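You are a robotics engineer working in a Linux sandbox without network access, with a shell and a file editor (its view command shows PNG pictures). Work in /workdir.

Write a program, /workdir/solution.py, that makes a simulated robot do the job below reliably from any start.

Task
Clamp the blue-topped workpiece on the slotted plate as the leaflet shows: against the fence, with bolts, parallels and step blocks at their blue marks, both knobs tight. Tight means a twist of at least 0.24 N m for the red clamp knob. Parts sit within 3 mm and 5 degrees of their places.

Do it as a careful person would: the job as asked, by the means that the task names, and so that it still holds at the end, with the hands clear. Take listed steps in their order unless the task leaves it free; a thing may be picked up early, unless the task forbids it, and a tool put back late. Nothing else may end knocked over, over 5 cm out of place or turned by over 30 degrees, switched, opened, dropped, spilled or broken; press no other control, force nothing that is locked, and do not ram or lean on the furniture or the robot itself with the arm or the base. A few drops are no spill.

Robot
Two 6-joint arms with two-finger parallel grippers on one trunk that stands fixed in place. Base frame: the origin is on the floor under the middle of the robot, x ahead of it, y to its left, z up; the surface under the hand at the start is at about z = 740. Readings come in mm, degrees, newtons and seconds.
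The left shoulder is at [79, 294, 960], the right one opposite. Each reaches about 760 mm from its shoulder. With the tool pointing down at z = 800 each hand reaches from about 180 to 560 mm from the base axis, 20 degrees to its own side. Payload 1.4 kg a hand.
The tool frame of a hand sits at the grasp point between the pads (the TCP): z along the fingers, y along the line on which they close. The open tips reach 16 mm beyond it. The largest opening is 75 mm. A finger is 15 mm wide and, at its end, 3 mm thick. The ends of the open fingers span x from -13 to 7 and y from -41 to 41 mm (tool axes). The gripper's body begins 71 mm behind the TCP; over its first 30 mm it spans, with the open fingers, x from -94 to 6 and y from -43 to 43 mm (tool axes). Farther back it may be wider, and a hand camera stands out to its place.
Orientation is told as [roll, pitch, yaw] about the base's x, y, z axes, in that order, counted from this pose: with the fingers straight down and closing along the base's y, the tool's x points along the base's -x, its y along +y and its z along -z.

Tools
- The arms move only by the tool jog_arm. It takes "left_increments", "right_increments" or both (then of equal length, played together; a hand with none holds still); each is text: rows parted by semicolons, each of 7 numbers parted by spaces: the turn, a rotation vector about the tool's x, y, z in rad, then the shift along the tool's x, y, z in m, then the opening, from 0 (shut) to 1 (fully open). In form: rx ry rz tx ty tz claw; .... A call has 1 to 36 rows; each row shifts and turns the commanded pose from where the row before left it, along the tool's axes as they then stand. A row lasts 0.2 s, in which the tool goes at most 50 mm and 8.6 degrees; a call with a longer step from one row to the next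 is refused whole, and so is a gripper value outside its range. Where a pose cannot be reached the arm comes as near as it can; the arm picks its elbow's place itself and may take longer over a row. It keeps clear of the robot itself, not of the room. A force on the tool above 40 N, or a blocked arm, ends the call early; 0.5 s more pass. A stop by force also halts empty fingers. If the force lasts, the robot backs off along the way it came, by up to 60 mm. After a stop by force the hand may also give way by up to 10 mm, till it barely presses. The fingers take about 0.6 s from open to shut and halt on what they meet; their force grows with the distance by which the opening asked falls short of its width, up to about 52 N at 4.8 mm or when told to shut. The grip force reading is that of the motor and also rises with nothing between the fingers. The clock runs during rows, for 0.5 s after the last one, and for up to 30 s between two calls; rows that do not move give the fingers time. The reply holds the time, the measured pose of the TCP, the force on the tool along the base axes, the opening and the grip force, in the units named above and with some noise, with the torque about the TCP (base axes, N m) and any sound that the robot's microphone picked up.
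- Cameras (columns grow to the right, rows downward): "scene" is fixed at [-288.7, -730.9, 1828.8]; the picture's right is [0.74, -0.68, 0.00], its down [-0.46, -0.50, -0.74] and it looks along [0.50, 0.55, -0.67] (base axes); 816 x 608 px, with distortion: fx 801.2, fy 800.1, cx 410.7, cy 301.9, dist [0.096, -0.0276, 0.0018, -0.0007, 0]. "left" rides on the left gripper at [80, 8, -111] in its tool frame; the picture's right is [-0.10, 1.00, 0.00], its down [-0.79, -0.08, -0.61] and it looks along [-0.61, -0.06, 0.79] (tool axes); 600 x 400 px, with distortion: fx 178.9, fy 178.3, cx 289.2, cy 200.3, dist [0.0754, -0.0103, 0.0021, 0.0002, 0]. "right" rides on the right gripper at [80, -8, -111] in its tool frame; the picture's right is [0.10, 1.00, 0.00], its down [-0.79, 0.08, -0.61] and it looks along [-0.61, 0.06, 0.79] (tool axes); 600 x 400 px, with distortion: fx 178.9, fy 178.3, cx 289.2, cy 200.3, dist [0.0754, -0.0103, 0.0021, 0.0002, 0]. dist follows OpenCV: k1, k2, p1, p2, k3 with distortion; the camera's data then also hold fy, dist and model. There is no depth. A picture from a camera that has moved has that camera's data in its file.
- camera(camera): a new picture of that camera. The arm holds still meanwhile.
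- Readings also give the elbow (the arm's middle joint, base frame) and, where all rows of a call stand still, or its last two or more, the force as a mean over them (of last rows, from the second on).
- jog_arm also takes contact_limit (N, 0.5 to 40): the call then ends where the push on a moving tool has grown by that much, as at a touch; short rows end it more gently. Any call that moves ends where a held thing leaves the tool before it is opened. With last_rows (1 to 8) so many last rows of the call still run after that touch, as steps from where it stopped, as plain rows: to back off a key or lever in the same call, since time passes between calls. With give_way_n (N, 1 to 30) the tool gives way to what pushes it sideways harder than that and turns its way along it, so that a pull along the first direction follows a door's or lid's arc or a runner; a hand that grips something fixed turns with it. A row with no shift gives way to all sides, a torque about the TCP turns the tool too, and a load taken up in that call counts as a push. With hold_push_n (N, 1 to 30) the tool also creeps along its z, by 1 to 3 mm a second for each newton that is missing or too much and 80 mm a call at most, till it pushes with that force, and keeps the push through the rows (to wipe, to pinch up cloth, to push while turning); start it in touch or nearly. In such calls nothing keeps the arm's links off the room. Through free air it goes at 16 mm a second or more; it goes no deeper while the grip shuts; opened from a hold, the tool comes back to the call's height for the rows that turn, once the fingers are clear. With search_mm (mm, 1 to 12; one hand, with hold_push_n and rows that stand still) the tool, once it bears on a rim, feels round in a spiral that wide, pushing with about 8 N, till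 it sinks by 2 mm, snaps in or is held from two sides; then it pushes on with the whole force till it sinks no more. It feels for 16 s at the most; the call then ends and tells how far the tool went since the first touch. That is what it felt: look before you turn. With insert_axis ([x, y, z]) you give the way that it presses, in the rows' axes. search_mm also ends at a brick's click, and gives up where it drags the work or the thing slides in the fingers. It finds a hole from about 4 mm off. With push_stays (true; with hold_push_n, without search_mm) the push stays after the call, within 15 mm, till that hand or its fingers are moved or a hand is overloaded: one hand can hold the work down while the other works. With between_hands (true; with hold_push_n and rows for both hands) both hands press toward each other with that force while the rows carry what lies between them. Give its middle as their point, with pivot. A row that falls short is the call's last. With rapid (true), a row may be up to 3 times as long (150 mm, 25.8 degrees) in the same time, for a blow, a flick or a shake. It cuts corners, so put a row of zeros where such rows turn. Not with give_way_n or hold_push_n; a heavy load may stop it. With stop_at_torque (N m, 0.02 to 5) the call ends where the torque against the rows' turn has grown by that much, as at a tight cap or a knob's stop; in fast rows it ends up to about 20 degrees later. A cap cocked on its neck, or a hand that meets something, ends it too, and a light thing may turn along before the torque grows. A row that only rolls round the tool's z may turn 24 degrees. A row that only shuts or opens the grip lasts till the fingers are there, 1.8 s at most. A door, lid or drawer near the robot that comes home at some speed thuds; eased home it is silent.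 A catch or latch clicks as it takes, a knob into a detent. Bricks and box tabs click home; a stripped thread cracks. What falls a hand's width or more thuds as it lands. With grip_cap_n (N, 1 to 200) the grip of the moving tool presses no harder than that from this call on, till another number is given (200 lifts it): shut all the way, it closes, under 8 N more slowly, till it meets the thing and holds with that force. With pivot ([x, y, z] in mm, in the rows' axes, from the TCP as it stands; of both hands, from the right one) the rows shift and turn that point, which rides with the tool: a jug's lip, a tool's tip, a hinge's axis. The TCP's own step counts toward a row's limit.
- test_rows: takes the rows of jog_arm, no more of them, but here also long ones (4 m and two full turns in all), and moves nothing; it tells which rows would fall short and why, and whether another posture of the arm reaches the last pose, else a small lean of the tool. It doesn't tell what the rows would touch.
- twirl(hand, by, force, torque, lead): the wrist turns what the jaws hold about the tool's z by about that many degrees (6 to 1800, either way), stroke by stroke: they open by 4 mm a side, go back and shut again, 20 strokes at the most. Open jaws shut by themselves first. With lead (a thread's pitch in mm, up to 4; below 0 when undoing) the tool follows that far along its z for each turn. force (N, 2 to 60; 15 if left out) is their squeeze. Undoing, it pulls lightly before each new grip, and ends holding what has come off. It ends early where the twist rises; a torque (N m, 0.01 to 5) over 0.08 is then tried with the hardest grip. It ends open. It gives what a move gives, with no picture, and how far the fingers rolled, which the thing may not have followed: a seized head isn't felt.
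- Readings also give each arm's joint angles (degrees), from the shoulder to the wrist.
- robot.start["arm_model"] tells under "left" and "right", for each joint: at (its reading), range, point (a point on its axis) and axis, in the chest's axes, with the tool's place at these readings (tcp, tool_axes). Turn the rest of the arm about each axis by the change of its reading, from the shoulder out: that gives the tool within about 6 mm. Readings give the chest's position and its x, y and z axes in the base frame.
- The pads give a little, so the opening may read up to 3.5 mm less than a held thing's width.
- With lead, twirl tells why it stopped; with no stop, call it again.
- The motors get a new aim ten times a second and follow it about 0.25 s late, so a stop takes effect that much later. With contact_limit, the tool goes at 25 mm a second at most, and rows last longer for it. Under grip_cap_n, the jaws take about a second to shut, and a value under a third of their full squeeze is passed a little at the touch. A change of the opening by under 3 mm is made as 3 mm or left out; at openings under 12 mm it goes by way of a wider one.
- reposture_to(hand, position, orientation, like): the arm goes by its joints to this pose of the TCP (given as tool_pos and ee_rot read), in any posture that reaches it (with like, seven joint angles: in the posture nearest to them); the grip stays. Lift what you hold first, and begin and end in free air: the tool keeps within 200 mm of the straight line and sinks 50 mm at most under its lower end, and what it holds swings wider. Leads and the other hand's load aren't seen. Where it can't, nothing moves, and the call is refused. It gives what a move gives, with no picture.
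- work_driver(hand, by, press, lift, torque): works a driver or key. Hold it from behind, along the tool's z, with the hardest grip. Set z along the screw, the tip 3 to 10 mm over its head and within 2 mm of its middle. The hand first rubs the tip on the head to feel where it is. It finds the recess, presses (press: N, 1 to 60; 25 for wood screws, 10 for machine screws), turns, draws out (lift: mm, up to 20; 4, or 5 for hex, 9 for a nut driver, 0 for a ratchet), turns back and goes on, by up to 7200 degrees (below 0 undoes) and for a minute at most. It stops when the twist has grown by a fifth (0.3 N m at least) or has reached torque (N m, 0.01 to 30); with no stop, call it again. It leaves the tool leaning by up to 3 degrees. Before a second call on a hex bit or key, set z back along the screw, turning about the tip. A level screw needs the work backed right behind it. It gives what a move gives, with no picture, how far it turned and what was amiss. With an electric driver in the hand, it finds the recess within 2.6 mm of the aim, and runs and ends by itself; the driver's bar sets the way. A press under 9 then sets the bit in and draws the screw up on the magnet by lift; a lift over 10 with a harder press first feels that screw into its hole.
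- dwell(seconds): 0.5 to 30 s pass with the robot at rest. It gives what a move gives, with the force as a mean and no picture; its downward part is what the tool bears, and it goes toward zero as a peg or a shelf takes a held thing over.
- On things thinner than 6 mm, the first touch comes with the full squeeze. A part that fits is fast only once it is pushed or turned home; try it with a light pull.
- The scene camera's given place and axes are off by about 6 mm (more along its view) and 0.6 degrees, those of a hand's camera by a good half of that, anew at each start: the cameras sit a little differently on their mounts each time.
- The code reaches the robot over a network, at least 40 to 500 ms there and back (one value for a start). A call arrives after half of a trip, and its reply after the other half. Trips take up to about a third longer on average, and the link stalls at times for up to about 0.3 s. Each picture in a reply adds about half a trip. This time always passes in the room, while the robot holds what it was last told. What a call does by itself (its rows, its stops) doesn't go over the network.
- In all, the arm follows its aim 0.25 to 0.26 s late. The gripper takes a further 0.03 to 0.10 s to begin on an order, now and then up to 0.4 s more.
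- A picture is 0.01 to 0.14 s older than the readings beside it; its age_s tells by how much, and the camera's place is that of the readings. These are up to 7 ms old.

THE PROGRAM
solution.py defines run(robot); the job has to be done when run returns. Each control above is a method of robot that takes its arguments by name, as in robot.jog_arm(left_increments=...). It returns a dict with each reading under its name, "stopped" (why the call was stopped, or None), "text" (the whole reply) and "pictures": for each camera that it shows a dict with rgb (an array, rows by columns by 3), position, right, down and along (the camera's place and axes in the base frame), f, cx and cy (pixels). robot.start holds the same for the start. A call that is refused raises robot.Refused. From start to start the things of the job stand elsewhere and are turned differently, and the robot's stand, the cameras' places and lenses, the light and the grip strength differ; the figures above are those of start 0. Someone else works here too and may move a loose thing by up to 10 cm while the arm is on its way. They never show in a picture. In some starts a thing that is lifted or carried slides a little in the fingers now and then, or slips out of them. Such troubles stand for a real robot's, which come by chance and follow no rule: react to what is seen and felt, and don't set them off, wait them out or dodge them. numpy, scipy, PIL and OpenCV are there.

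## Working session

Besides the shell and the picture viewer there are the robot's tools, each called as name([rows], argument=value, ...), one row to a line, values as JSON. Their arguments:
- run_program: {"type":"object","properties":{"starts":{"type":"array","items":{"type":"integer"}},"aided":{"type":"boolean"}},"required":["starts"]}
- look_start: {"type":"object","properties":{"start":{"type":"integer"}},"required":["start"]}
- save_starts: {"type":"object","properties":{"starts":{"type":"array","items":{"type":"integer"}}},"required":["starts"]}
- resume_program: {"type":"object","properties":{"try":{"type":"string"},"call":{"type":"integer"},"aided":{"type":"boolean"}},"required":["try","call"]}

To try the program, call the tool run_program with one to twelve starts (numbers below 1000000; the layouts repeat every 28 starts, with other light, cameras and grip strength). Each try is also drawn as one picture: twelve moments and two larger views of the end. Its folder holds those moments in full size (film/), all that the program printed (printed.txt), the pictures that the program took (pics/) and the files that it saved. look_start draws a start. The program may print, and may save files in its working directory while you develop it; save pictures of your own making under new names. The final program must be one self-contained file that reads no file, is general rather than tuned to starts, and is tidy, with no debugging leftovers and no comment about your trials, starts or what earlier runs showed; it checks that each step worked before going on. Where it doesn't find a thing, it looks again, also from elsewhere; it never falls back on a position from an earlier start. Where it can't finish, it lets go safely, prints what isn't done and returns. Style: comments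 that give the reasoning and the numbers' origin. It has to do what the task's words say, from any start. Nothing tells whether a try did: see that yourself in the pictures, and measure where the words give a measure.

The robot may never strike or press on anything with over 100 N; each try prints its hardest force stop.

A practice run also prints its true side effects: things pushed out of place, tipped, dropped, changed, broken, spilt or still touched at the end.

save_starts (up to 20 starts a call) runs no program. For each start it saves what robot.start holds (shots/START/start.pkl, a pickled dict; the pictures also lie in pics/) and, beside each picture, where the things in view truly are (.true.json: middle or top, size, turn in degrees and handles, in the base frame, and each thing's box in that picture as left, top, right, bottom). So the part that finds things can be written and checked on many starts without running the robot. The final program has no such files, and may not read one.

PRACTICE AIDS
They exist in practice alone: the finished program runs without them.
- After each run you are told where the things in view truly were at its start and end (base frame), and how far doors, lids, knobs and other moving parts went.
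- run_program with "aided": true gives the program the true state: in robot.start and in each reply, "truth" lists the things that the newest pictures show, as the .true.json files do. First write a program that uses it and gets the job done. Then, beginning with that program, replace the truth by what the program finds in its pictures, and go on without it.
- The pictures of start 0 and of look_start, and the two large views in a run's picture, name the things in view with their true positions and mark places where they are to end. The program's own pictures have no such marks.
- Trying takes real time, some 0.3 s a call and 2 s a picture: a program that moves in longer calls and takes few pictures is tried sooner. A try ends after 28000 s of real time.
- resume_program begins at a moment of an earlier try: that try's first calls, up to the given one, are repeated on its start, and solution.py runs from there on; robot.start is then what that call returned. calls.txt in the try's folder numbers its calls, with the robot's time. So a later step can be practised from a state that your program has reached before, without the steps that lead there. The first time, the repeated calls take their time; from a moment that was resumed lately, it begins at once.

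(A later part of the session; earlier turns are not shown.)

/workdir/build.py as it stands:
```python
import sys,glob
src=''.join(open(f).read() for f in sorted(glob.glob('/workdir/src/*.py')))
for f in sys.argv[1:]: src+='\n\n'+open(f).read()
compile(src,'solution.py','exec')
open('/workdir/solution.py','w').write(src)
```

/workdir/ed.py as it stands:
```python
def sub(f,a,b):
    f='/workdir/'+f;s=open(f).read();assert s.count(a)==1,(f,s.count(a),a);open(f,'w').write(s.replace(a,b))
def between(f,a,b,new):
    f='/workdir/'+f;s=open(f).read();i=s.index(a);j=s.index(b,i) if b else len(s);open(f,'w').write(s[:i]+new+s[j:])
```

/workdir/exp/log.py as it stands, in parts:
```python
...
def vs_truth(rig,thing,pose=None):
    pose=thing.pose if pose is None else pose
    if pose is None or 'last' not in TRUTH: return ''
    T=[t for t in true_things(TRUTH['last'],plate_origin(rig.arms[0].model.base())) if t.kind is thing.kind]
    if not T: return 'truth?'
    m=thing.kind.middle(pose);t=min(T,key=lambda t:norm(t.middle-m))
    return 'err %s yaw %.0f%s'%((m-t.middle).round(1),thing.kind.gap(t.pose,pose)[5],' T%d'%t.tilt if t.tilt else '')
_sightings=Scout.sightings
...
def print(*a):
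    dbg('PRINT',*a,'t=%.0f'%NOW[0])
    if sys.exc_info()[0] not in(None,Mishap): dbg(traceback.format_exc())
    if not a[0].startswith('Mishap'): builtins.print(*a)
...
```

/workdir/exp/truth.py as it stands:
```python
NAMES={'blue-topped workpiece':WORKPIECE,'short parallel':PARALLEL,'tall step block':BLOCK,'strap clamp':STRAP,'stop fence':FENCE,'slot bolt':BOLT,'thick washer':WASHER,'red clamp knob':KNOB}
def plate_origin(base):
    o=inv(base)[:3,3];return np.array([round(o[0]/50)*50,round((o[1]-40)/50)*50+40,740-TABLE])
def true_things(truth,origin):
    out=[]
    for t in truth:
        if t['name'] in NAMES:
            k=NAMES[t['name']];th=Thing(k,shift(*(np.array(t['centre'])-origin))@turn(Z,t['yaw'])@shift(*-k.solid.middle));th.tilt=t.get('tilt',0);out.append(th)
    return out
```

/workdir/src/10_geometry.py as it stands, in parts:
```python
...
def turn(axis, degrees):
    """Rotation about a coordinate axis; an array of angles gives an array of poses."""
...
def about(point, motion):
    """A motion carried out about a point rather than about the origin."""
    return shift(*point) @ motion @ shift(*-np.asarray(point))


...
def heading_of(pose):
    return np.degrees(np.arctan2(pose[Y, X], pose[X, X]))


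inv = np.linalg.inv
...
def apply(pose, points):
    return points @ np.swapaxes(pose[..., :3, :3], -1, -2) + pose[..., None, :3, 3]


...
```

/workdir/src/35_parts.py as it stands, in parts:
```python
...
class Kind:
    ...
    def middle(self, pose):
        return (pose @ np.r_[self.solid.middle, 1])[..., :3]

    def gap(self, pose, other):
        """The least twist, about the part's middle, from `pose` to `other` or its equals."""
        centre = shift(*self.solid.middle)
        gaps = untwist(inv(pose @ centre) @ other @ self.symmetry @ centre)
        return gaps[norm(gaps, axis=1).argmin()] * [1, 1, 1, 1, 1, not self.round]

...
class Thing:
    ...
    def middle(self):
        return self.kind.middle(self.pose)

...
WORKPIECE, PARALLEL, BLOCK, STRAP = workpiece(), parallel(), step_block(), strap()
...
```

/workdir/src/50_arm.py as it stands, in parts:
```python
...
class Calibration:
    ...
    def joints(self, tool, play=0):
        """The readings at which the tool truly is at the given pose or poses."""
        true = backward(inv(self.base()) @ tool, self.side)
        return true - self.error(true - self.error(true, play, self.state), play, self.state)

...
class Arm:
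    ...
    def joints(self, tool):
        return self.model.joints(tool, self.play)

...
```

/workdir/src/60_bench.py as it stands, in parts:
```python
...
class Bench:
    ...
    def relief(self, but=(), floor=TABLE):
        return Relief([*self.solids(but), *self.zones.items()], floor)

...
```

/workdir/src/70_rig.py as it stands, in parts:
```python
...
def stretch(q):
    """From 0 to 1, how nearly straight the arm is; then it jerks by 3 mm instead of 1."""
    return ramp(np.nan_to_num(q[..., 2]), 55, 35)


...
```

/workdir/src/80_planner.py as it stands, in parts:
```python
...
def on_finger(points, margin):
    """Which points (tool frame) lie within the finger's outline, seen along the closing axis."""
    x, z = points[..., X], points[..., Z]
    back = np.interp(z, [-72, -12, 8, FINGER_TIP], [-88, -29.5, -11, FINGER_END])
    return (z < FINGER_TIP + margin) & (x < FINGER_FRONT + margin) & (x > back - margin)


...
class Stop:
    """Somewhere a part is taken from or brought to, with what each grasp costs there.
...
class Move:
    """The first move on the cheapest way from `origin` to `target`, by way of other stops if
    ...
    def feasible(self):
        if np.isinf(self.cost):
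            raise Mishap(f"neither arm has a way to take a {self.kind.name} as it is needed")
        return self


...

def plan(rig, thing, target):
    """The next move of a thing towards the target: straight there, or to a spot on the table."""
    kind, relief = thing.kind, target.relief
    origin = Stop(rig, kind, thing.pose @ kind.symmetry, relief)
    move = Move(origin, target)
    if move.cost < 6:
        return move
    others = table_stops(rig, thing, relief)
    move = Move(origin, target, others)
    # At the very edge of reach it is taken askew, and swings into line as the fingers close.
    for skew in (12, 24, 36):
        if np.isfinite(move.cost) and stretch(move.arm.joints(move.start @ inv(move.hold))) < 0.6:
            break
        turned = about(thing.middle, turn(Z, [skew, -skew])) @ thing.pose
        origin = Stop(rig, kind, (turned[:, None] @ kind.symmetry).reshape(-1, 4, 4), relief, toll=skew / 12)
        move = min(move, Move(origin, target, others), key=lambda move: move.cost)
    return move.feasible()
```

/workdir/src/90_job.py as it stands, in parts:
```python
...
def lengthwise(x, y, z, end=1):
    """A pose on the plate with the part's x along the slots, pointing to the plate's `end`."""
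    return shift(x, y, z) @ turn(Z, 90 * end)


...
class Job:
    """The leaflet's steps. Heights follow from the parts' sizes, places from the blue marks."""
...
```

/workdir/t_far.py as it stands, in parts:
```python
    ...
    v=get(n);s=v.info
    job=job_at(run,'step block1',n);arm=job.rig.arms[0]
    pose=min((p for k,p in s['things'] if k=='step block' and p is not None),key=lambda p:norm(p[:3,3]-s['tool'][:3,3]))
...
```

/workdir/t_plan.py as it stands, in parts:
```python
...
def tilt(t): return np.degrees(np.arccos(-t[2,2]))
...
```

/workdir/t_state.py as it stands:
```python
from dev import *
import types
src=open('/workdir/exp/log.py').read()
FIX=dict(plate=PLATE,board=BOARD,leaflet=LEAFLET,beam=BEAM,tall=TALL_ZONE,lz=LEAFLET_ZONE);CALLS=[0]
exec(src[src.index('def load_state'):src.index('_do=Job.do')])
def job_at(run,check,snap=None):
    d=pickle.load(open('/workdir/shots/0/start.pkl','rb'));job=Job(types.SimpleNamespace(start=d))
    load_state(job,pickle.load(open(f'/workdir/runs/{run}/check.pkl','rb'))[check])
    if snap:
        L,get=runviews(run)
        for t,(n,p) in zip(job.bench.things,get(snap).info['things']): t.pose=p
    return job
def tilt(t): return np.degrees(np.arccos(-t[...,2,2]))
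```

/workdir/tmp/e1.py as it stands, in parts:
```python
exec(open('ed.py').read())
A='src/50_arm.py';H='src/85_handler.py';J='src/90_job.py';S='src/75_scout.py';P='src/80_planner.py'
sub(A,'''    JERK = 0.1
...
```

```bash
cd /workdir && export OMP_NUM_THREADS=1 && grep -n "def stretch" -A12 src/70_rig.py; grep -n "def comfort" -A16 src/70_rig.py; cat t_plan.py | head -30; cat > t_skew.py <<'E'
from t_state import *
def report(run,check,far=200):
    job=job_at(run,check)
    T=[t for t in job.bench.things if t.kind is BLOCK and t not in job.placed.values()]
    t=max(T,key=lambda t:t.middle[0])
    goal=lengthwise(0,78.2,0,1)
    stop=Stop(job.rig,BLOCK,goal@BLOCK.symmetry,job.bench.relief([t]),tilt=30)
    m=plan(job.rig,t,stop);tool=m.start@inv(m.hold)
    skew=BLOCK.gap(t.pose,m.start)[5]
    skin=apply(inv(tool)@t.pose,BLOCK.skin)
    spans=[np.ptp(skin[on_finger(skin+[0,0,d],0),1]) if on_finger(skin+[0,0,d],0).any() else 0 for d in (0,2,4,6,8,10,12)]
    print(run,t.middle.round(),'yaw %.0f'%heading_of(t.pose),m.arm.name,'cost %.1f w %d skew %.0f tilt %.0f'%(m.cost,m.width,skew,tilt(tool)),m.arm.joints(tool).round(),'direct' if m.target is stop else 'via table','spans',np.round(spans))
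for a in [('050_start215','step block1'),('046_start159','step block1'),('048_start177','step block1'),('046_start149','step block1'),('048_start184','step block1'),('048_start172','step block1'),('048_start180','step block1'),('048_start193','step block1'),('048_start174','step block1'),('048_start163','step block1'),('048_start189','step block1')]:
    try: report(*a)
    except Exception as e: print(a,repr(e))
E
python t_skew.py
```

```text
37:def stretch(q):
38-    """From 0 to 1, how nearly straight the arm is; then it jerks by 3 mm instead of 1."""
39-    return ramp(np.nan_to_num(q[..., 2]), 55, 35)
40-
41-
42-def joint_path(waypoints):
43-    """Points about two degrees apart on the straight joint moves through the waypoints."""
44-    return np.vstack([np.linspace(a, b, int(abs(b - a).max() / 2) + 2)
45-                      for a, b in zip(waypoints, waypoints[1:])])
46-
47-
48-class Rig:
49-    """The two arms with their cameras, and the bench as far as it is known."""
28:def comfort(q, slack=0):
29-    """A cost that grows near the joints' limits; infinite where the arm has no room to trim or
30-    comes too close to the robot itself."""
31-    room = joint_room(q)
32-    cost, sound = np.full(room.shape, np.inf), room > 3 - slack
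33-    cost[sound] = np.where(body_room(q[sound]) > -slack, 8 / np.maximum(room[sound], 3), np.inf)
34-    return cost
35-
36-
37-def stretch(q):
38-    """From 0 to 1, how nearly straight the arm is; then it jerks by 3 mm instead of 1."""
39-    return ramp(np.nan_to_num(q[..., 2]), 55, 35)
40-
41-
42-def joint_path(waypoints):
43-    """Points about two degrees apart on the straight joint moves through the waypoints."""
44-    return np.vstack([np.linspace(a, b, int(abs(b - a).max() / 2) + 2)
from dev import *
import types
exec(open('/workdir/exp/truth.py').read())
ORG=pickle.load(open('/workdir/tmp/origins.pkl','rb'));ORG.update({1:(450,90),2:(450,40),4:(400,90),15:(450,-10),17:(450,-10),18:(450,-110),25:(500,-60)})
def fake(s):
    d=pickle.load(open(f'shots/{s}/start.pkl','rb'));rig=Rig(types.SimpleNamespace(start=d))
    th={}
    for c in('scene','left','right'):
        for t in json.load(open(f'shots/{s}/pics/000_{c}.true.json'))['things']: th[t['name'],tuple(t['centre'])]=t
    o=np.array([*ORG[s],740-TABLE]);b=rig.bench
    for a in rig.arms: a.model.state[:3]=Calibration.ROUGH_PLATE[:3,3]-o
    b.things=[t for t in true_things(th.values(),o) if t.middle[1]<400]
    for t in b.things:
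        if t.tilt>170: t.pose=shift(*t.middle)@turn(X,180)@shift(*-t.kind.solid.middle)
        elif t.tilt: t.pose=shift(*t.middle)@t.pose@inv(shift(*t.pose[:3,3]))@inv(t.pose)@shift(*t.pose[:3,3])@np.eye(4) if 0 else shift(*t.middle)@(shift(*-t.pose[:3,3])@t.pose)@turn(X,t.tilt)@shift(*-t.kind.solid.middle)
    B=[t for t in b.things if t.kind is BOLT]
    b.fixtures[BOARD]=shift(*(B[0].pose[:3,3]+B[1].pose[:3,3])/2)@(shift(*-B[0].pose[:3,3])@B[0].pose)@turn(Z,90)@shift(-110,0,-8)
    b.fixtures[LEAFLET]=shift(213,0,TABLE);b.zones={};b.fixtures[BEAM]=rig.arms[0].model.base()
    return rig
def tilt(t): return np.degrees(np.arccos(-t[2,2]))
def head(t): return np.degrees(np.arctan2(-t[0,1],t[1,1]))
if __name__=='__main__':
    G=[(BOLT,shift(0,43,SLOT_FLOOR)@turn(Z,90)),(BOLT,shift(0,-43,SLOT_FLOOR)@turn(Z,90)),(FENCE,shift(32,0,-10)@turn(Z,90))]
    G+=[(PARALLEL,shift(-11.5,20*s,0)@turn(Z,90)) for s in(-1,1)]+[(WORKPIECE,shift(0,0,16)@turn(Z,90))]
    for k,y,z in((BLOCK,78.3,0),(STRAP,54.3,36),(WASHER,43,46),(KNOB,43,64)): G+=[(k,shift(0,y*s,z)@turn(Z,90*s)) for s in(-1,1)]
    for s in map(int,sys.argv[1:]):
        rig=fake(s);out=[];t0=time.time()
        for k,g in G:
            T=[t for t in rig.bench.things if t.kind is k and t.goal is None]
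            if not T: continue
050_start215 [269. 256.  -7.] yaw 29 left cost 10.4 w 27 skew 24 tilt 60 [ -4.  74.  52.   2.  53. -25.] direct spans [34. 32. 32. 29. 29. 29. 28.]
046_start159 [268. 257.  -8.] yaw 29 left cost 10.3 w 27 skew 24 tilt 52 [ -4.  75.  44.  17.  56. -28.] direct spans [29. 28. 28. 21. 12.  4.  0.]
048_start177 [263. 283. -12.] yaw 55 left cost 10.4 w 18 skew 12 tilt 60 [-10.  74.  49.  -4.  59. -14.] direct spans [19. 18. 18. 18.  4.  0.  0.]
046_start149 [263. 283.  -9.] yaw 55 left cost 10.4 w 18 skew 12 tilt 60 [-10.  74.  50.  -4.  60. -14.] direct spans [19. 18. 18. 18.  4.  0.  0.]
048_start184 [213. 273. -10.] yaw 52 left cost 8.3 w 27 skew -0 tilt 53 [ -4.  75.  43.  18.  58. -29.] direct spans [27. 27. 27. 27. 27. 18. 18.]
048_start172 [302. 284.  -7.] yaw -20 left cost 9.0 w 25 skew -0 tilt 52 [-14.  65.  69.  -3.  62. -17.] via table spans [25. 25. 25. 25. 25.  0.  0.]
048_start180 [175. 258.  -9.] yaw 140 left cost 6.1 w 25 skew -0 tilt 37 [  5.  70.  49.  28.  69. -29.] direct spans [25. 25. 25. 25. 25. 25. 25.]
048_start193 [151. 230.  -8.] yaw -34 left cost 7.0 w 25 skew -0 tilt 38 [ 10.  66.  59.  20.  76. -20.] via table spans [25. 25. 25. 25. 25. 25. 25.]
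048_start174 [235. 268. -10.] yaw 105 left cost 7.2 w 27 skew 0 tilt 53 [ 11.  69.  57.   2. 109.  16.] direct spans [27. 27. 27. 27. 27. 18. 18.]
048_start163 [267. 269.  -9.] yaw 72 left cost 7.3 w 27 skew 0 tilt 52 [10. 71. 53.  5. 84. -4.] direct spans [27. 27. 27. 27. 27. 18. 18.]
048_start189 [190. 260.  -8.] yaw -154 left cost 7.3 w 25 skew 0 tilt 45 [ 15.  70.  52.  22. 118.  34.] direct spans [25. 25. 25. 25. 25. 25. 25.]
```

```bash
cd /workdir && export OMP_NUM_THREADS=1 && python - <<'E'
from ed import *
sub('src/80_planner.py','''def plan(rig, thing, target):''','''def askew(rig, thing, relief, skew):
    """The stop at which a thing is taken with the hand turned by `skew` degrees either way.

    It swings into line as the fingers close, if they reach well over both of its faces; if they
    catch only a corner, it is squeezed out.
    """
    kind, turned = thing.kind, about(thing.middle, turn(Z, [skew, -skew])) @ thing.pose
    stop = Stop(rig, kind, (turned[:, None] @ kind.symmetry).reshape(-1, 4, 4), relief, toll=skew / 12)
    i, j = np.nonzero(~stop.checked)
    skin = apply(inv(stop.poses[i] @ stop.grasps.tools[j]) @ thing.pose, kind.skin)
    for depth, toll in ((6, 5), (11, skew / 20)):
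        span = np.ptp(skin[..., Y] * on_finger(skin + [0, 0, depth], 0), axis=1)
        stop.costs[:, i, j] += toll * (span < 0.9 * stop.grasps.widths[j])
    return stop


def plan(rig, thing, target):''')
between('src/80_planner.py','''    # At the very edge of reach it is taken askew''','''    return move.feasible()''','''    for skew in (12, 24, 36):  # for what lies at the very edge of reach
        if np.isfinite(move.cost) and stretch(move.arm.joints(move.start @ inv(move.hold))) < 0.6:
            break
        move = min(move, Move(askew(rig, thing, relief, skew), target, others), key=lambda move: move.cost)
''')
E
cat ed.py; tail -22 src/80_planner.py; python t_skew.py
```

```text
def sub(f,a,b):
    f='/workdir/'+f;s=open(f).read();assert s.count(a)==1,(f,s.count(a),a);open(f,'w').write(s.replace(a,b))
def between(f,a,b,new):
    f='/workdir/'+f;s=open(f).read();i=s.index(a);j=s.index(b,i) if b else len(s);open(f,'w').write(s[:i]+new+s[j:])
    i, j = np.nonzero(~stop.checked)
    skin = apply(inv(stop.poses[i] @ stop.grasps.tools[j]) @ thing.pose, kind.skin)
    for depth, toll in ((6, 5), (11, skew / 20)):
        span = np.ptp(skin[..., Y] * on_finger(skin + [0, 0, depth], 0), axis=1)
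        stop.costs[:, i, j] += toll * (span < 0.9 * stop.grasps.widths[j])
    return stop


def plan(rig, thing, target):
    """The next move of a thing towards the target: straight there, or to a spot on the table."""
    kind, relief = thing.kind, target.relief
    origin = Stop(rig, kind, thing.pose @ kind.symmetry, relief)
    move = Move(origin, target)
    if move.cost < 6:
        return move
    others = table_stops(rig, thing, relief)
    move = Move(origin, target, others)
    for skew in (12, 24, 36):  # for what lies at the very edge of reach
        if np.isfinite(move.cost) and stretch(move.arm.joints(move.start @ inv(move.hold))) < 0.6:
            break
        move = min(move, Move(askew(rig, thing, relief, skew), target, others), key=lambda move: move.cost)
    return move.feasible()
050_start215 [269. 256.  -7.] yaw 29 left cost 10.4 w 27 skew 24 tilt 60 [ -4.  74.  52.   2.  53. -25.] direct spans [34. 32. 32. 29. 29. 29. 28.]
046_start159 [268. 257.  -8.] yaw 29 left cost 10.8 w 18 skew 24 tilt 60 [ -5.  73.  51.   3.  52. -25.] direct spans [24. 21. 21. 21. 19. 18. 18.]
048_start177 [263. 283. -12.] yaw 55 left cost 10.6 w 18 skew 24 tilt 60 [ -7.  72.  54. -10.  72.  -6.] direct spans [24. 21. 21. 21. 19. 18. 18.]
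046_start149 [263. 283.  -9.] yaw 55 left cost 10.6 w 18 skew 24 tilt 60 [ -7.  72.  55. -10.  72.  -5.] direct spans [24. 21. 21. 21. 19. 18. 18.]
048_start184 [213. 273. -10.] yaw 52 left cost 8.3 w 27 skew -0 tilt 53 [ -4.  75.  43.  18.  58. -29.] direct spans [27. 27. 27. 27. 27. 18. 18.]
048_start172 [302. 284.  -7.] yaw -20 left cost 9.0 w 25 skew -0 tilt 52 [-14.  65.  69.  -3.  62. -17.] via table spans [25. 25. 25. 25. 25.  0.  0.]
048_start180 [175. 258.  -9.] yaw 140 left cost 6.1 w 25 skew -0 tilt 37 [  5.  70.  49.  28.  69. -29.] direct spans [25. 25. 25. 25. 25. 25. 25.]
048_start193 [151. 230.  -8.] yaw -34 left cost 7.0 w 25 skew -0 tilt 38 [ 10.  66.  59.  20.  76. -20.] via table spans [25. 25. 25. 25. 25. 25. 25.]
048_start174 [235. 268. -10.] yaw 105 left cost 7.2 w 27 skew 0 tilt 53 [ 11.  69.  57.   2. 109.  16.] direct spans [27. 27. 27. 27. 27. 18. 18.]
048_start163 [267. 269.  -9.] yaw 72 left cost 7.3 w 27 skew 0 tilt 52 [10. 71. 53.  5. 84. -4.] direct spans [27. 27. 27. 27. 27. 18. 18.]
048_start189 [190. 260.  -8.] yaw -154 left cost 7.3 w 25 skew 0 tilt 45 [ 15.  70.  52.  22. 118.  34.] direct spans [25. 25. 25. 25. 25. 25. 25.]
```

```bash
cd /workdir && ls exp; cat > exp/blocks.py <<'E'
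def _steps(self):
    for end in (-1, 1):
        yield BLOCK, end, lengthwise(0, end * 78.2, 0, end), self.stand
Job.steps=_steps
Job.report=lambda self:print('blocks placed: %d'%len(self.placed))
E
python build.py exp/truth.py exp/log.py exp/blocks.py
```

```text
drift.py
e1.py
e2.py
e3.py
e4.py
e5.py
e6.py
knob1.py
knob2.py
log.py
probe.py
servo1.py
stop_cal.py
sweep.py
truth.py
```

run_program(starts=[233,261,289,317,243,271,299,327], aided=true)

```text
start 233: the program ran to its end; ended at 441 s after 318 calls; force stops 0; side effects: none; picture: runs/051_start233/film.png
truly, at the start (base frame, mm): stop fence middle [571.0, -158.0, 763.0], turned -94.0 degrees; blue-topped workpiece middle [356.0, 235.0, 750.0], turned 45.0 degrees; slot bolt middle [627.0, -174.0, 787.0], turned -86.0 degrees; short parallel middle [368.0, 141.0, 748.0], turned -33.0 degrees; tall step block middle [637.0, 155.0, 762.0], turned 150.0 degrees; strap clamp middle [532.0, 274.0, 745.0], turned -86.0 degrees; thick washer middle [477.0, -184.0, 759.0], turned -86.0 degrees; slot bolt middle [632.0, -241.0, 787.0], turned -86.0 degrees; short parallel middle [451.0, 246.0, 748.0], turned -83.0 degrees; tall step block middle [760.0, 320.0, 762.0], turned 55.0 degrees; strap clamp middle [612.0, 254.0, 745.0], turned 137.0 degrees; thick washer middle [482.0, -251.0, 759.0], turned -86.0 degrees; red clamp knob middle [351.0, -57.0, 750.0], turned -36.0 degrees; red clamp knob middle [326.0, -211.0, 750.0], turned 135.0 degrees; short gib strip middle [373.0, -486.0, 751.0], turned 0.0 degrees; long gib strip middle [423.0, -498.0, 751.0], turned 0.0 degrees
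truly, at the end (base frame, mm): stop fence middle [571.0, -158.0, 763.0], turned -94.0 degrees; blue-topped workpiece middle [356.0, 235.0, 750.0], turned 45.0 degrees; slot bolt middle [627.0, -174.0, 787.0], turned -86.0 degrees; short parallel middle [368.0, 141.0, 748.0], turned -33.0 degrees; tall step block middle [500.0, -39.0, 792.0], turned -90.0 degrees; strap clamp middle [532.0, 274.0, 745.0], turned -86.0 degrees; thick washer middle [477.0, -184.0, 759.0], turned -86.0 degrees; slot bolt middle [632.0, -241.0, 787.0], turned -86.0 degrees; short parallel middle [451.0, 246.0, 748.0], turned -83.0 degrees; tall step block middle [500.0, 117.0, 792.0], turned 90.0 degrees; strap clamp middle [612.0, 254.0, 745.0], turned 137.0 degrees; thick washer middle [482.0, -251.0, 759.0], turned -86.0 degrees; red clamp knob middle [351.0, -57.0, 750.0], turned -36.0 degrees; red clamp knob middle [326.0, -211.0, 750.0], turned 135.0 degrees; short gib strip middle [373.0, -486.0, 751.0], turned 0.0 degrees; long gib strip middle [423.0, -498.0, 751.0], turned 0.0 degrees
blocks placed: 2

start 261: the program ran to its end; ended at 409 s after 288 calls; force stops 0; side effects: none; picture: runs/051_start261/film.png
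truly, at the start (base frame, mm): stop fence middle [571.0, -158.0, 763.0], turned -94.0 degrees; blue-topped workpiece middle [356.0, 235.0, 750.0], turned 45.0 degrees; slot bolt middle [627.0, -174.0, 787.0], turned -86.0 degrees; short parallel middle [368.0, 141.0, 748.0], turned -33.0 degrees; tall step block middle [637.0, 155.0, 762.0], turned 150.0 degrees; strap clamp middle [532.0, 274.0, 745.0], turned -86.0 degrees; thick washer middle [477.0, -184.0, 759.0], turned -86.0 degrees; slot bolt middle [632.0, -241.0, 787.0], turned -86.0 degrees; short parallel middle [451.0, 246.0, 748.0], turned -83.0 degrees; tall step block middle [760.0, 320.0, 762.0], turned 55.0 degrees; strap clamp middle [612.0, 254.0, 745.0], turned 137.0 degrees; thick washer middle [482.0, -251.0, 759.0], turned -86.0 degrees; red clamp knob middle [351.0, -57.0, 750.0], turned -36.0 degrees; red clamp knob middle [326.0, -211.0, 750.0], turned 135.0 degrees; short gib strip middle [373.0, -486.0, 751.0], turned 0.0 degrees; long gib strip middle [423.0, -498.0, 751.0], turned 0.0 degrees
truly, at the end (base frame, mm): stop fence middle [571.0, -158.0, 763.0], turned -94.0 degrees; blue-topped workpiece middle [356.0, 235.0, 750.0], turned 45.0 degrees; slot bolt middle [627.0, -174.0, 787.0], turned -86.0 degrees; short parallel middle [368.0, 141.0, 748.0], turned -33.0 degrees; tall step block middle [500.0, -38.0, 792.0], turned -89.0 degrees; strap clamp middle [532.0, 274.0, 745.0], turned -86.0 degrees; thick washer middle [477.0, -184.0, 759.0], turned -86.0 degrees; slot bolt middle [632.0, -241.0, 787.0], turned -86.0 degrees; short parallel middle [451.0, 246.0, 748.0], turned -83.0 degrees; tall step block middle [500.0, 118.0, 792.0], turned 89.0 degrees; strap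 clamp middle [612.0, 254.0, 745.0], turned 137.0 degrees; thick washer middle [482.0, -251.0, 759.0], turned -86.0 degrees; red clamp knob middle [351.0, -57.0, 750.0], turned -36.0 degrees; red clamp knob middle [326.0, -211.0, 750.0], turned 135.0 degrees; short gib strip middle [373.0, -486.0, 751.0], turned 0.0 degrees; long gib strip middle [423.0, -498.0, 751.0], turned 0.0 degrees
blocks placed: 2

start 289: the program ran to its end; ended at 371 s after 241 calls; force stops 0; side effects: none; picture: runs/051_start289/film.png
truly, at the start (base frame, mm): stop fence middle [572.0, -158.0, 763.0], turned -94.0 degrees; blue-topped workpiece middle [356.0, 236.0, 750.0], turned 45.0 degrees; slot bolt middle [627.0, -173.0, 787.0], turned -86.0 degrees; short parallel middle [368.0, 141.0, 748.0], turned -33.0 degrees; tall step block middle [637.0, 155.0, 762.0], turned 150.0 degrees; strap clamp middle [532.0, 274.0, 745.0], turned -86.0 degrees; thick washer middle [477.0, -183.0, 759.0], turned -86.0 degrees; slot bolt middle [632.0, -241.0, 787.0], turned -86.0 degrees; short parallel middle [451.0, 246.0, 748.0], turned -83.0 degrees; tall step block middle [760.0, 321.0, 762.0], turned 55.0 degrees; strap clamp middle [612.0, 255.0, 745.0], turned 137.0 degrees; thick washer middle [482.0, -251.0, 759.0], turned -86.0 degrees; red clamp knob middle [351.0, -57.0, 750.0], turned -36.0 degrees; red clamp knob middle [327.0, -211.0, 750.0], turned 135.0 degrees; clamping kit board middle [520.0, -215.0, 752.0], turned -86.0 degrees; bearing cap middle [430.0, -355.0, 746.0], turned 0.0 degrees
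truly, at the end (base frame, mm): stop fence middle [572.0, -158.0, 763.0], turned -94.0 degrees; blue-topped workpiece middle [356.0, 236.0, 750.0], turned 45.0 degrees; slot bolt middle [627.0, -173.0, 787.0], turned -86.0 degrees; short parallel middle [368.0, 141.0, 748.0], turned -33.0 degrees; tall step block middle [461.0, -17.0, 792.0], turned -90.0 degrees; strap clamp middle [532.0, 274.0, 745.0], turned -86.0 degrees; thick washer middle [477.0, -183.0, 759.0], turned -86.0 degrees; slot bolt middle [632.0, -241.0, 787.0], turned -86.0 degrees; short parallel middle [451.0, 246.0, 748.0], turned -83.0 degrees; tall step block middle [500.0, 117.0, 792.0], turned 89.0 degrees; strap clamp middle [612.0, 255.0, 745.0], turned 137.0 degrees; thick washer middle [482.0, -251.0, 759.0], turned -86.0 degrees; red clamp knob middle [351.0, -57.0, 750.0], turned -36.0 degrees; red clamp knob middle [327.0, -211.0, 750.0], turned 135.0 degrees; short gib strip middle [373.0, -486.0, 751.0], turned 0.0 degrees; long gib strip middle [423.0, -498.0, 751.0], turned 0.0 degrees
blocks placed: 2

start 317: the program ran to its end; ended at 421 s after 288 calls; force stops 0; side effects: none; picture: runs/051_start317/film.png
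truly, at the start (base frame, mm): stop fence middle [571.0, -158.0, 763.0], turned -94.0 degrees; blue-topped workpiece middle [356.0, 235.0, 750.0], turned 45.0 degrees; slot bolt middle [627.0, -174.0, 787.0], turned -86.0 degrees; short parallel middle [368.0, 141.0, 748.0], turned -33.0 degrees; tall step block middle [637.0, 155.0, 762.0], turned 150.0 degrees; strap clamp middle [532.0, 274.0, 745.0], turned -86.0 degrees; thick washer middle [477.0, -184.0, 759.0], turned -86.0 degrees; slot bolt middle [632.0, -241.0, 787.0], turned -86.0 degrees; short parallel middle [451.0, 246.0, 748.0], turned -83.0 degrees; tall step block middle [760.0, 320.0, 762.0], turned 55.0 degrees; strap clamp middle [612.0, 254.0, 745.0], turned 137.0 degrees; thick washer middle [482.0, -251.0, 759.0], turned -86.0 degrees; red clamp knob middle [351.0, -57.0, 750.0], turned -36.0 degrees; red clamp knob middle [326.0, -211.0, 750.0], turned 135.0 degrees; short gib strip middle [373.0, -486.0, 751.0], turned 0.0 degrees; long gib strip middle [423.0, -498.0, 751.0], turned 0.0 degrees
truly, at the end (base frame, mm): stop fence middle [571.0, -158.0, 763.0], turned -94.0 degrees; slot bolt middle [627.0, -174.0, 787.0], turned -86.0 degrees; short parallel middle [368.0, 141.0, 748.0], turned -33.0 degrees; tall step block middle [500.0, -38.0, 792.0], turned -89.0 degrees; strap clamp middle [532.0, 274.0, 745.0], turned -86.0 degrees; thick washer middle [477.0, -184.0, 759.0], turned -86.0 degrees; slot bolt middle [632.0, -241.0, 787.0], turned -86.0 degrees; short parallel middle [451.0, 246.0, 748.0], turned -83.0 degrees; tall step block middle [501.0, 118.0, 792.0], turned 90.0 degrees; strap clamp middle [612.0, 254.0, 745.0], turned 137.0 degrees; thick washer middle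 [482.0, -251.0, 759.0], turned -86.0 degrees; red clamp knob middle [351.0, -57.0, 750.0], turned -36.0 degrees; red clamp knob middle [326.0, -211.0, 750.0], turned 135.0 degrees; short gib strip middle [373.0, -486.0, 751.0], turned 0.0 degrees; long gib strip middle [423.0, -498.0, 751.0], turned 0.0 degrees; bearing cap middle [430.0, -355.0, 746.0], turned 0.0 degrees
blocks placed: 2

start 243: the program ran to its end; ended at 572 s after 395 calls; force stops 0; side effects: none; picture: runs/051_start243/film.png
truly, at the start (base frame, mm): stop fence middle [492.0, -201.0, 751.0], turned 66.0 degrees; blue-topped workpiece middle [314.0, 171.0, 750.0], turned -21.0 degrees; slot bolt middle [583.0, -247.0, 787.0], turned -84.0 degrees; short parallel middle [396.0, 239.0, 748.0], turned 27.0 degrees; tall step block middle [607.0, 75.0, 762.0], turned -82.0 degrees; strap clamp middle [495.0, 254.0, 745.0], turned -92.0 degrees; thick washer middle [434.0, -263.0, 759.0], turned -84.0 degrees; slot bolt middle [590.0, -315.0, 787.0], turned -84.0 degrees; short parallel middle [319.0, 323.0, 748.0], turned 81.0 degrees; tall step block middle [717.0, 246.0, 762.0], turned 30.0 degrees; strap clamp middle [567.0, 234.0, 745.0], turned -101.0 degrees; thick washer middle [441.0, -330.0, 759.0], turned -84.0 degrees; red clamp knob middle [256.0, -270.0, 750.0], turned -158.0 degrees; red clamp knob middle [384.0, -302.0, 758.0], turned -168.0 degrees; short gib strip middle [323.0, -536.0, 751.0], turned 0.0 degrees; long gib strip middle [373.0, -548.0, 751.0], turned 0.0 degrees
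truly, at the end (base frame, mm): stop fence middle [492.0, -201.0, 751.0], turned 66.0 degrees; blue-topped workpiece middle [314.0, 171.0, 750.0], turned -21.0 degrees; slot bolt middle [583.0, -247.0, 787.0], turned -84.0 degrees; short parallel middle [396.0, 239.0, 748.0], turned 27.0 degrees; tall step block middle [451.0, -87.0, 792.0], turned -90.0 degrees; strap clamp middle [495.0, 254.0, 745.0], turned -92.0 degrees; thick washer middle [434.0, -263.0, 759.0], turned -84.0 degrees; slot bolt middle [590.0, -315.0, 787.0], turned -84.0 degrees; short parallel middle [319.0, 323.0, 748.0], turned 81.0 degrees; tall step block middle [450.0, 68.0, 792.0], turned 90.0 degrees; strap clamp middle [567.0, 234.0, 745.0], turned -101.0 degrees; thick washer middle [441.0, -330.0, 759.0], turned -84.0 degrees; red clamp knob middle [256.0, -270.0, 750.0], turned -158.0 degrees; red clamp knob middle [384.0, -302.0, 758.0], turned -168.0 degrees; short gib strip middle [323.0, -536.0, 751.0], turned 0.0 degrees; long gib strip middle [373.0, -548.0, 751.0], turned 0.0 degrees
blocks placed: 2

start 271: the program ran to its end; ended at 488 s after 262 calls; force stops 0; side effects: none; picture: runs/051_start271/film.png
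truly, at the start (base frame, mm): stop fence middle [492.0, -201.0, 751.0], turned 66.0 degrees; blue-topped workpiece middle [314.0, 171.0, 750.0], turned -21.0 degrees; slot bolt middle [583.0, -247.0, 787.0], turned -84.0 degrees; short parallel middle [396.0, 239.0, 748.0], turned 27.0 degrees; tall step block middle [607.0, 75.0, 762.0], turned -82.0 degrees; strap clamp middle [495.0, 254.0, 745.0], turned -92.0 degrees; thick washer middle [434.0, -263.0, 759.0], turned -84.0 degrees; slot bolt middle [590.0, -315.0, 787.0], turned -84.0 degrees; short parallel middle [319.0, 323.0, 748.0], turned 81.0 degrees; tall step block middle [717.0, 246.0, 762.0], turned 30.0 degrees; strap clamp middle [567.0, 234.0, 745.0], turned -101.0 degrees; thick washer middle [441.0, -330.0, 759.0], turned -84.0 degrees; red clamp knob middle [256.0, -270.0, 750.0], turned -158.0 degrees; red clamp knob middle [384.0, -302.0, 758.0], turned -168.0 degrees; clamping kit board middle [477.0, -292.0, 752.0], turned -84.0 degrees; bearing cap middle [380.0, -405.0, 746.0], turned 0.0 degrees
truly, at the end (base frame, mm): stop fence middle [492.0, -201.0, 751.0], turned 66.0 degrees; blue-topped workpiece middle [314.0, 171.0, 750.0], turned -21.0 degrees; slot bolt middle [583.0, -247.0, 787.0], turned -84.0 degrees; short parallel middle [396.0, 239.0, 748.0], turned 27.0 degrees; tall step block middle [450.0, -88.0, 792.0], turned -90.0 degrees; strap clamp middle [495.0, 254.0, 745.0], turned -92.0 degrees; thick washer middle [434.0, -263.0, 759.0], turned -84.0 degrees; slot bolt middle [590.0, -315.0, 787.0], turned -84.0 degrees; short parallel middle [319.0, 323.0, 748.0], turned 81.0 degrees; tall step block middle [449.0, 67.0, 792.0], turned 89.0 degrees; strap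 clamp middle [567.0, 234.0, 745.0], turned -101.0 degrees; thick washer middle [441.0, -330.0, 759.0], turned -84.0 degrees; red clamp knob middle [256.0, -270.0, 750.0], turned -158.0 degrees; red clamp knob middle [384.0, -302.0, 758.0], turned -168.0 degrees; short gib strip middle [323.0, -536.0, 751.0], turned 0.0 degrees; long gib strip middle [373.0, -548.0, 751.0], turned 0.0 degrees
blocks placed: 2

start 299: the program ran to its end; ended at 586 s after 363 calls; force stops 0; side effects: none; picture: runs/051_start299/film.png
truly, at the start (base frame, mm): stop fence middle [493.0, -201.0, 751.0], turned 66.0 degrees; blue-topped workpiece middle [314.0, 171.0, 750.0], turned -21.0 degrees; slot bolt middle [583.0, -247.0, 787.0], turned -84.0 degrees; short parallel middle [396.0, 239.0, 748.0], turned 27.0 degrees; tall step block middle [607.0, 75.0, 762.0], turned -81.0 degrees; strap clamp middle [495.0, 254.0, 745.0], turned -92.0 degrees; thick washer middle [434.0, -262.0, 759.0], turned -84.0 degrees; slot bolt middle [590.0, -315.0, 787.0], turned -84.0 degrees; short parallel middle [319.0, 323.0, 748.0], turned 81.0 degrees; tall step block middle [717.0, 246.0, 762.0], turned 30.0 degrees; strap clamp middle [567.0, 234.0, 745.0], turned -101.0 degrees; thick washer middle [441.0, -330.0, 759.0], turned -84.0 degrees; red clamp knob middle [256.0, -270.0, 750.0], turned -158.0 degrees; red clamp knob middle [384.0, -302.0, 758.0], turned -168.0 degrees; short gib strip middle [323.0, -536.0, 751.0], turned 0.0 degrees; long gib strip middle [373.0, -548.0, 751.0], turned 0.0 degrees
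truly, at the end (base frame, mm): stop fence middle [493.0, -201.0, 751.0], turned 66.0 degrees; blue-topped workpiece middle [314.0, 171.0, 750.0], turned -21.0 degrees; slot bolt middle [583.0, -247.0, 787.0], turned -84.0 degrees; short parallel middle [396.0, 239.0, 748.0], turned 27.0 degrees; tall step block middle [450.0, -89.0, 792.0], turned -90.0 degrees; strap clamp middle [495.0, 254.0, 745.0], turned -92.0 degrees; thick washer middle [434.0, -262.0, 759.0], turned -84.0 degrees; slot bolt middle [590.0, -315.0, 787.0], turned -84.0 degrees; short parallel middle [319.0, 323.0, 748.0], turned 81.0 degrees; tall step block middle [451.0, 68.0, 792.0], turned 89.0 degrees; strap clamp middle [567.0, 234.0, 745.0], turned -101.0 degrees; thick washer middle [441.0, -330.0, 759.0], turned -84.0 degrees; red clamp knob middle [256.0, -270.0, 750.0], turned -158.0 degrees; red clamp knob middle [384.0, -302.0, 758.0], turned -168.0 degrees; short gib strip middle [323.0, -536.0, 751.0], turned 0.0 degrees; long gib strip middle [373.0, -548.0, 751.0], turned 0.0 degrees
blocks placed: 2

start 327: the program ran to its end; ended at 441 s after 318 calls; force stops 0; side effects: none; picture: runs/051_start327/film.png
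truly, at the start (base frame, mm): stop fence middle [492.0, -201.0, 751.0], turned 66.0 degrees; blue-topped workpiece middle [314.0, 171.0, 750.0], turned -21.0 degrees; slot bolt middle [583.0, -247.0, 787.0], turned -84.0 degrees; short parallel middle [396.0, 239.0, 748.0], turned 27.0 degrees; tall step block middle [607.0, 75.0, 762.0], turned -82.0 degrees; strap clamp middle [495.0, 254.0, 745.0], turned -92.0 degrees; thick washer middle [434.0, -263.0, 759.0], turned -84.0 degrees; slot bolt middle [590.0, -315.0, 787.0], turned -84.0 degrees; short parallel middle [319.0, 323.0, 748.0], turned 81.0 degrees; tall step block middle [717.0, 246.0, 762.0], turned 30.0 degrees; strap clamp middle [567.0, 234.0, 745.0], turned -101.0 degrees; thick washer middle [441.0, -330.0, 759.0], turned -84.0 degrees; red clamp knob middle [256.0, -270.0, 750.0], turned -158.0 degrees; red clamp knob middle [384.0, -302.0, 758.0], turned -168.0 degrees; short gib strip middle [323.0, -536.0, 751.0], turned 0.0 degrees; long gib strip middle [373.0, -548.0, 751.0], turned 0.0 degrees
truly, at the end (base frame, mm): stop fence middle [492.0, -201.0, 751.0], turned 66.0 degrees; blue-topped workpiece middle [314.0, 171.0, 750.0], turned -21.0 degrees; slot bolt middle [583.0, -247.0, 787.0], turned -84.0 degrees; short parallel middle [396.0, 239.0, 748.0], turned 27.0 degrees; tall step block middle [450.0, -88.0, 792.0], turned -90.0 degrees; strap clamp middle [495.0, 254.0, 745.0], turned -92.0 degrees; thick washer middle [434.0, -263.0, 759.0], turned -84.0 degrees; slot bolt middle [590.0, -315.0, 787.0], turned -84.0 degrees; short parallel middle [319.0, 323.0, 748.0], turned 81.0 degrees; tall step block middle [451.0, 68.0, 792.0], turned 90.0 degrees; strap clamp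 middle [567.0, 234.0, 745.0], turned -101.0 degrees; thick washer middle [441.0, -330.0, 759.0], turned -84.0 degrees; red clamp knob middle [256.0, -270.0, 750.0], turned -158.0 degrees; red clamp knob middle [384.0, -302.0, 758.0], turned -168.0 degrees; short gib strip middle [323.0, -536.0, 751.0], turned 0.0 degrees; long gib strip middle [373.0, -548.0, 751.0], turned 0.0 degrees
blocks placed: 2
```

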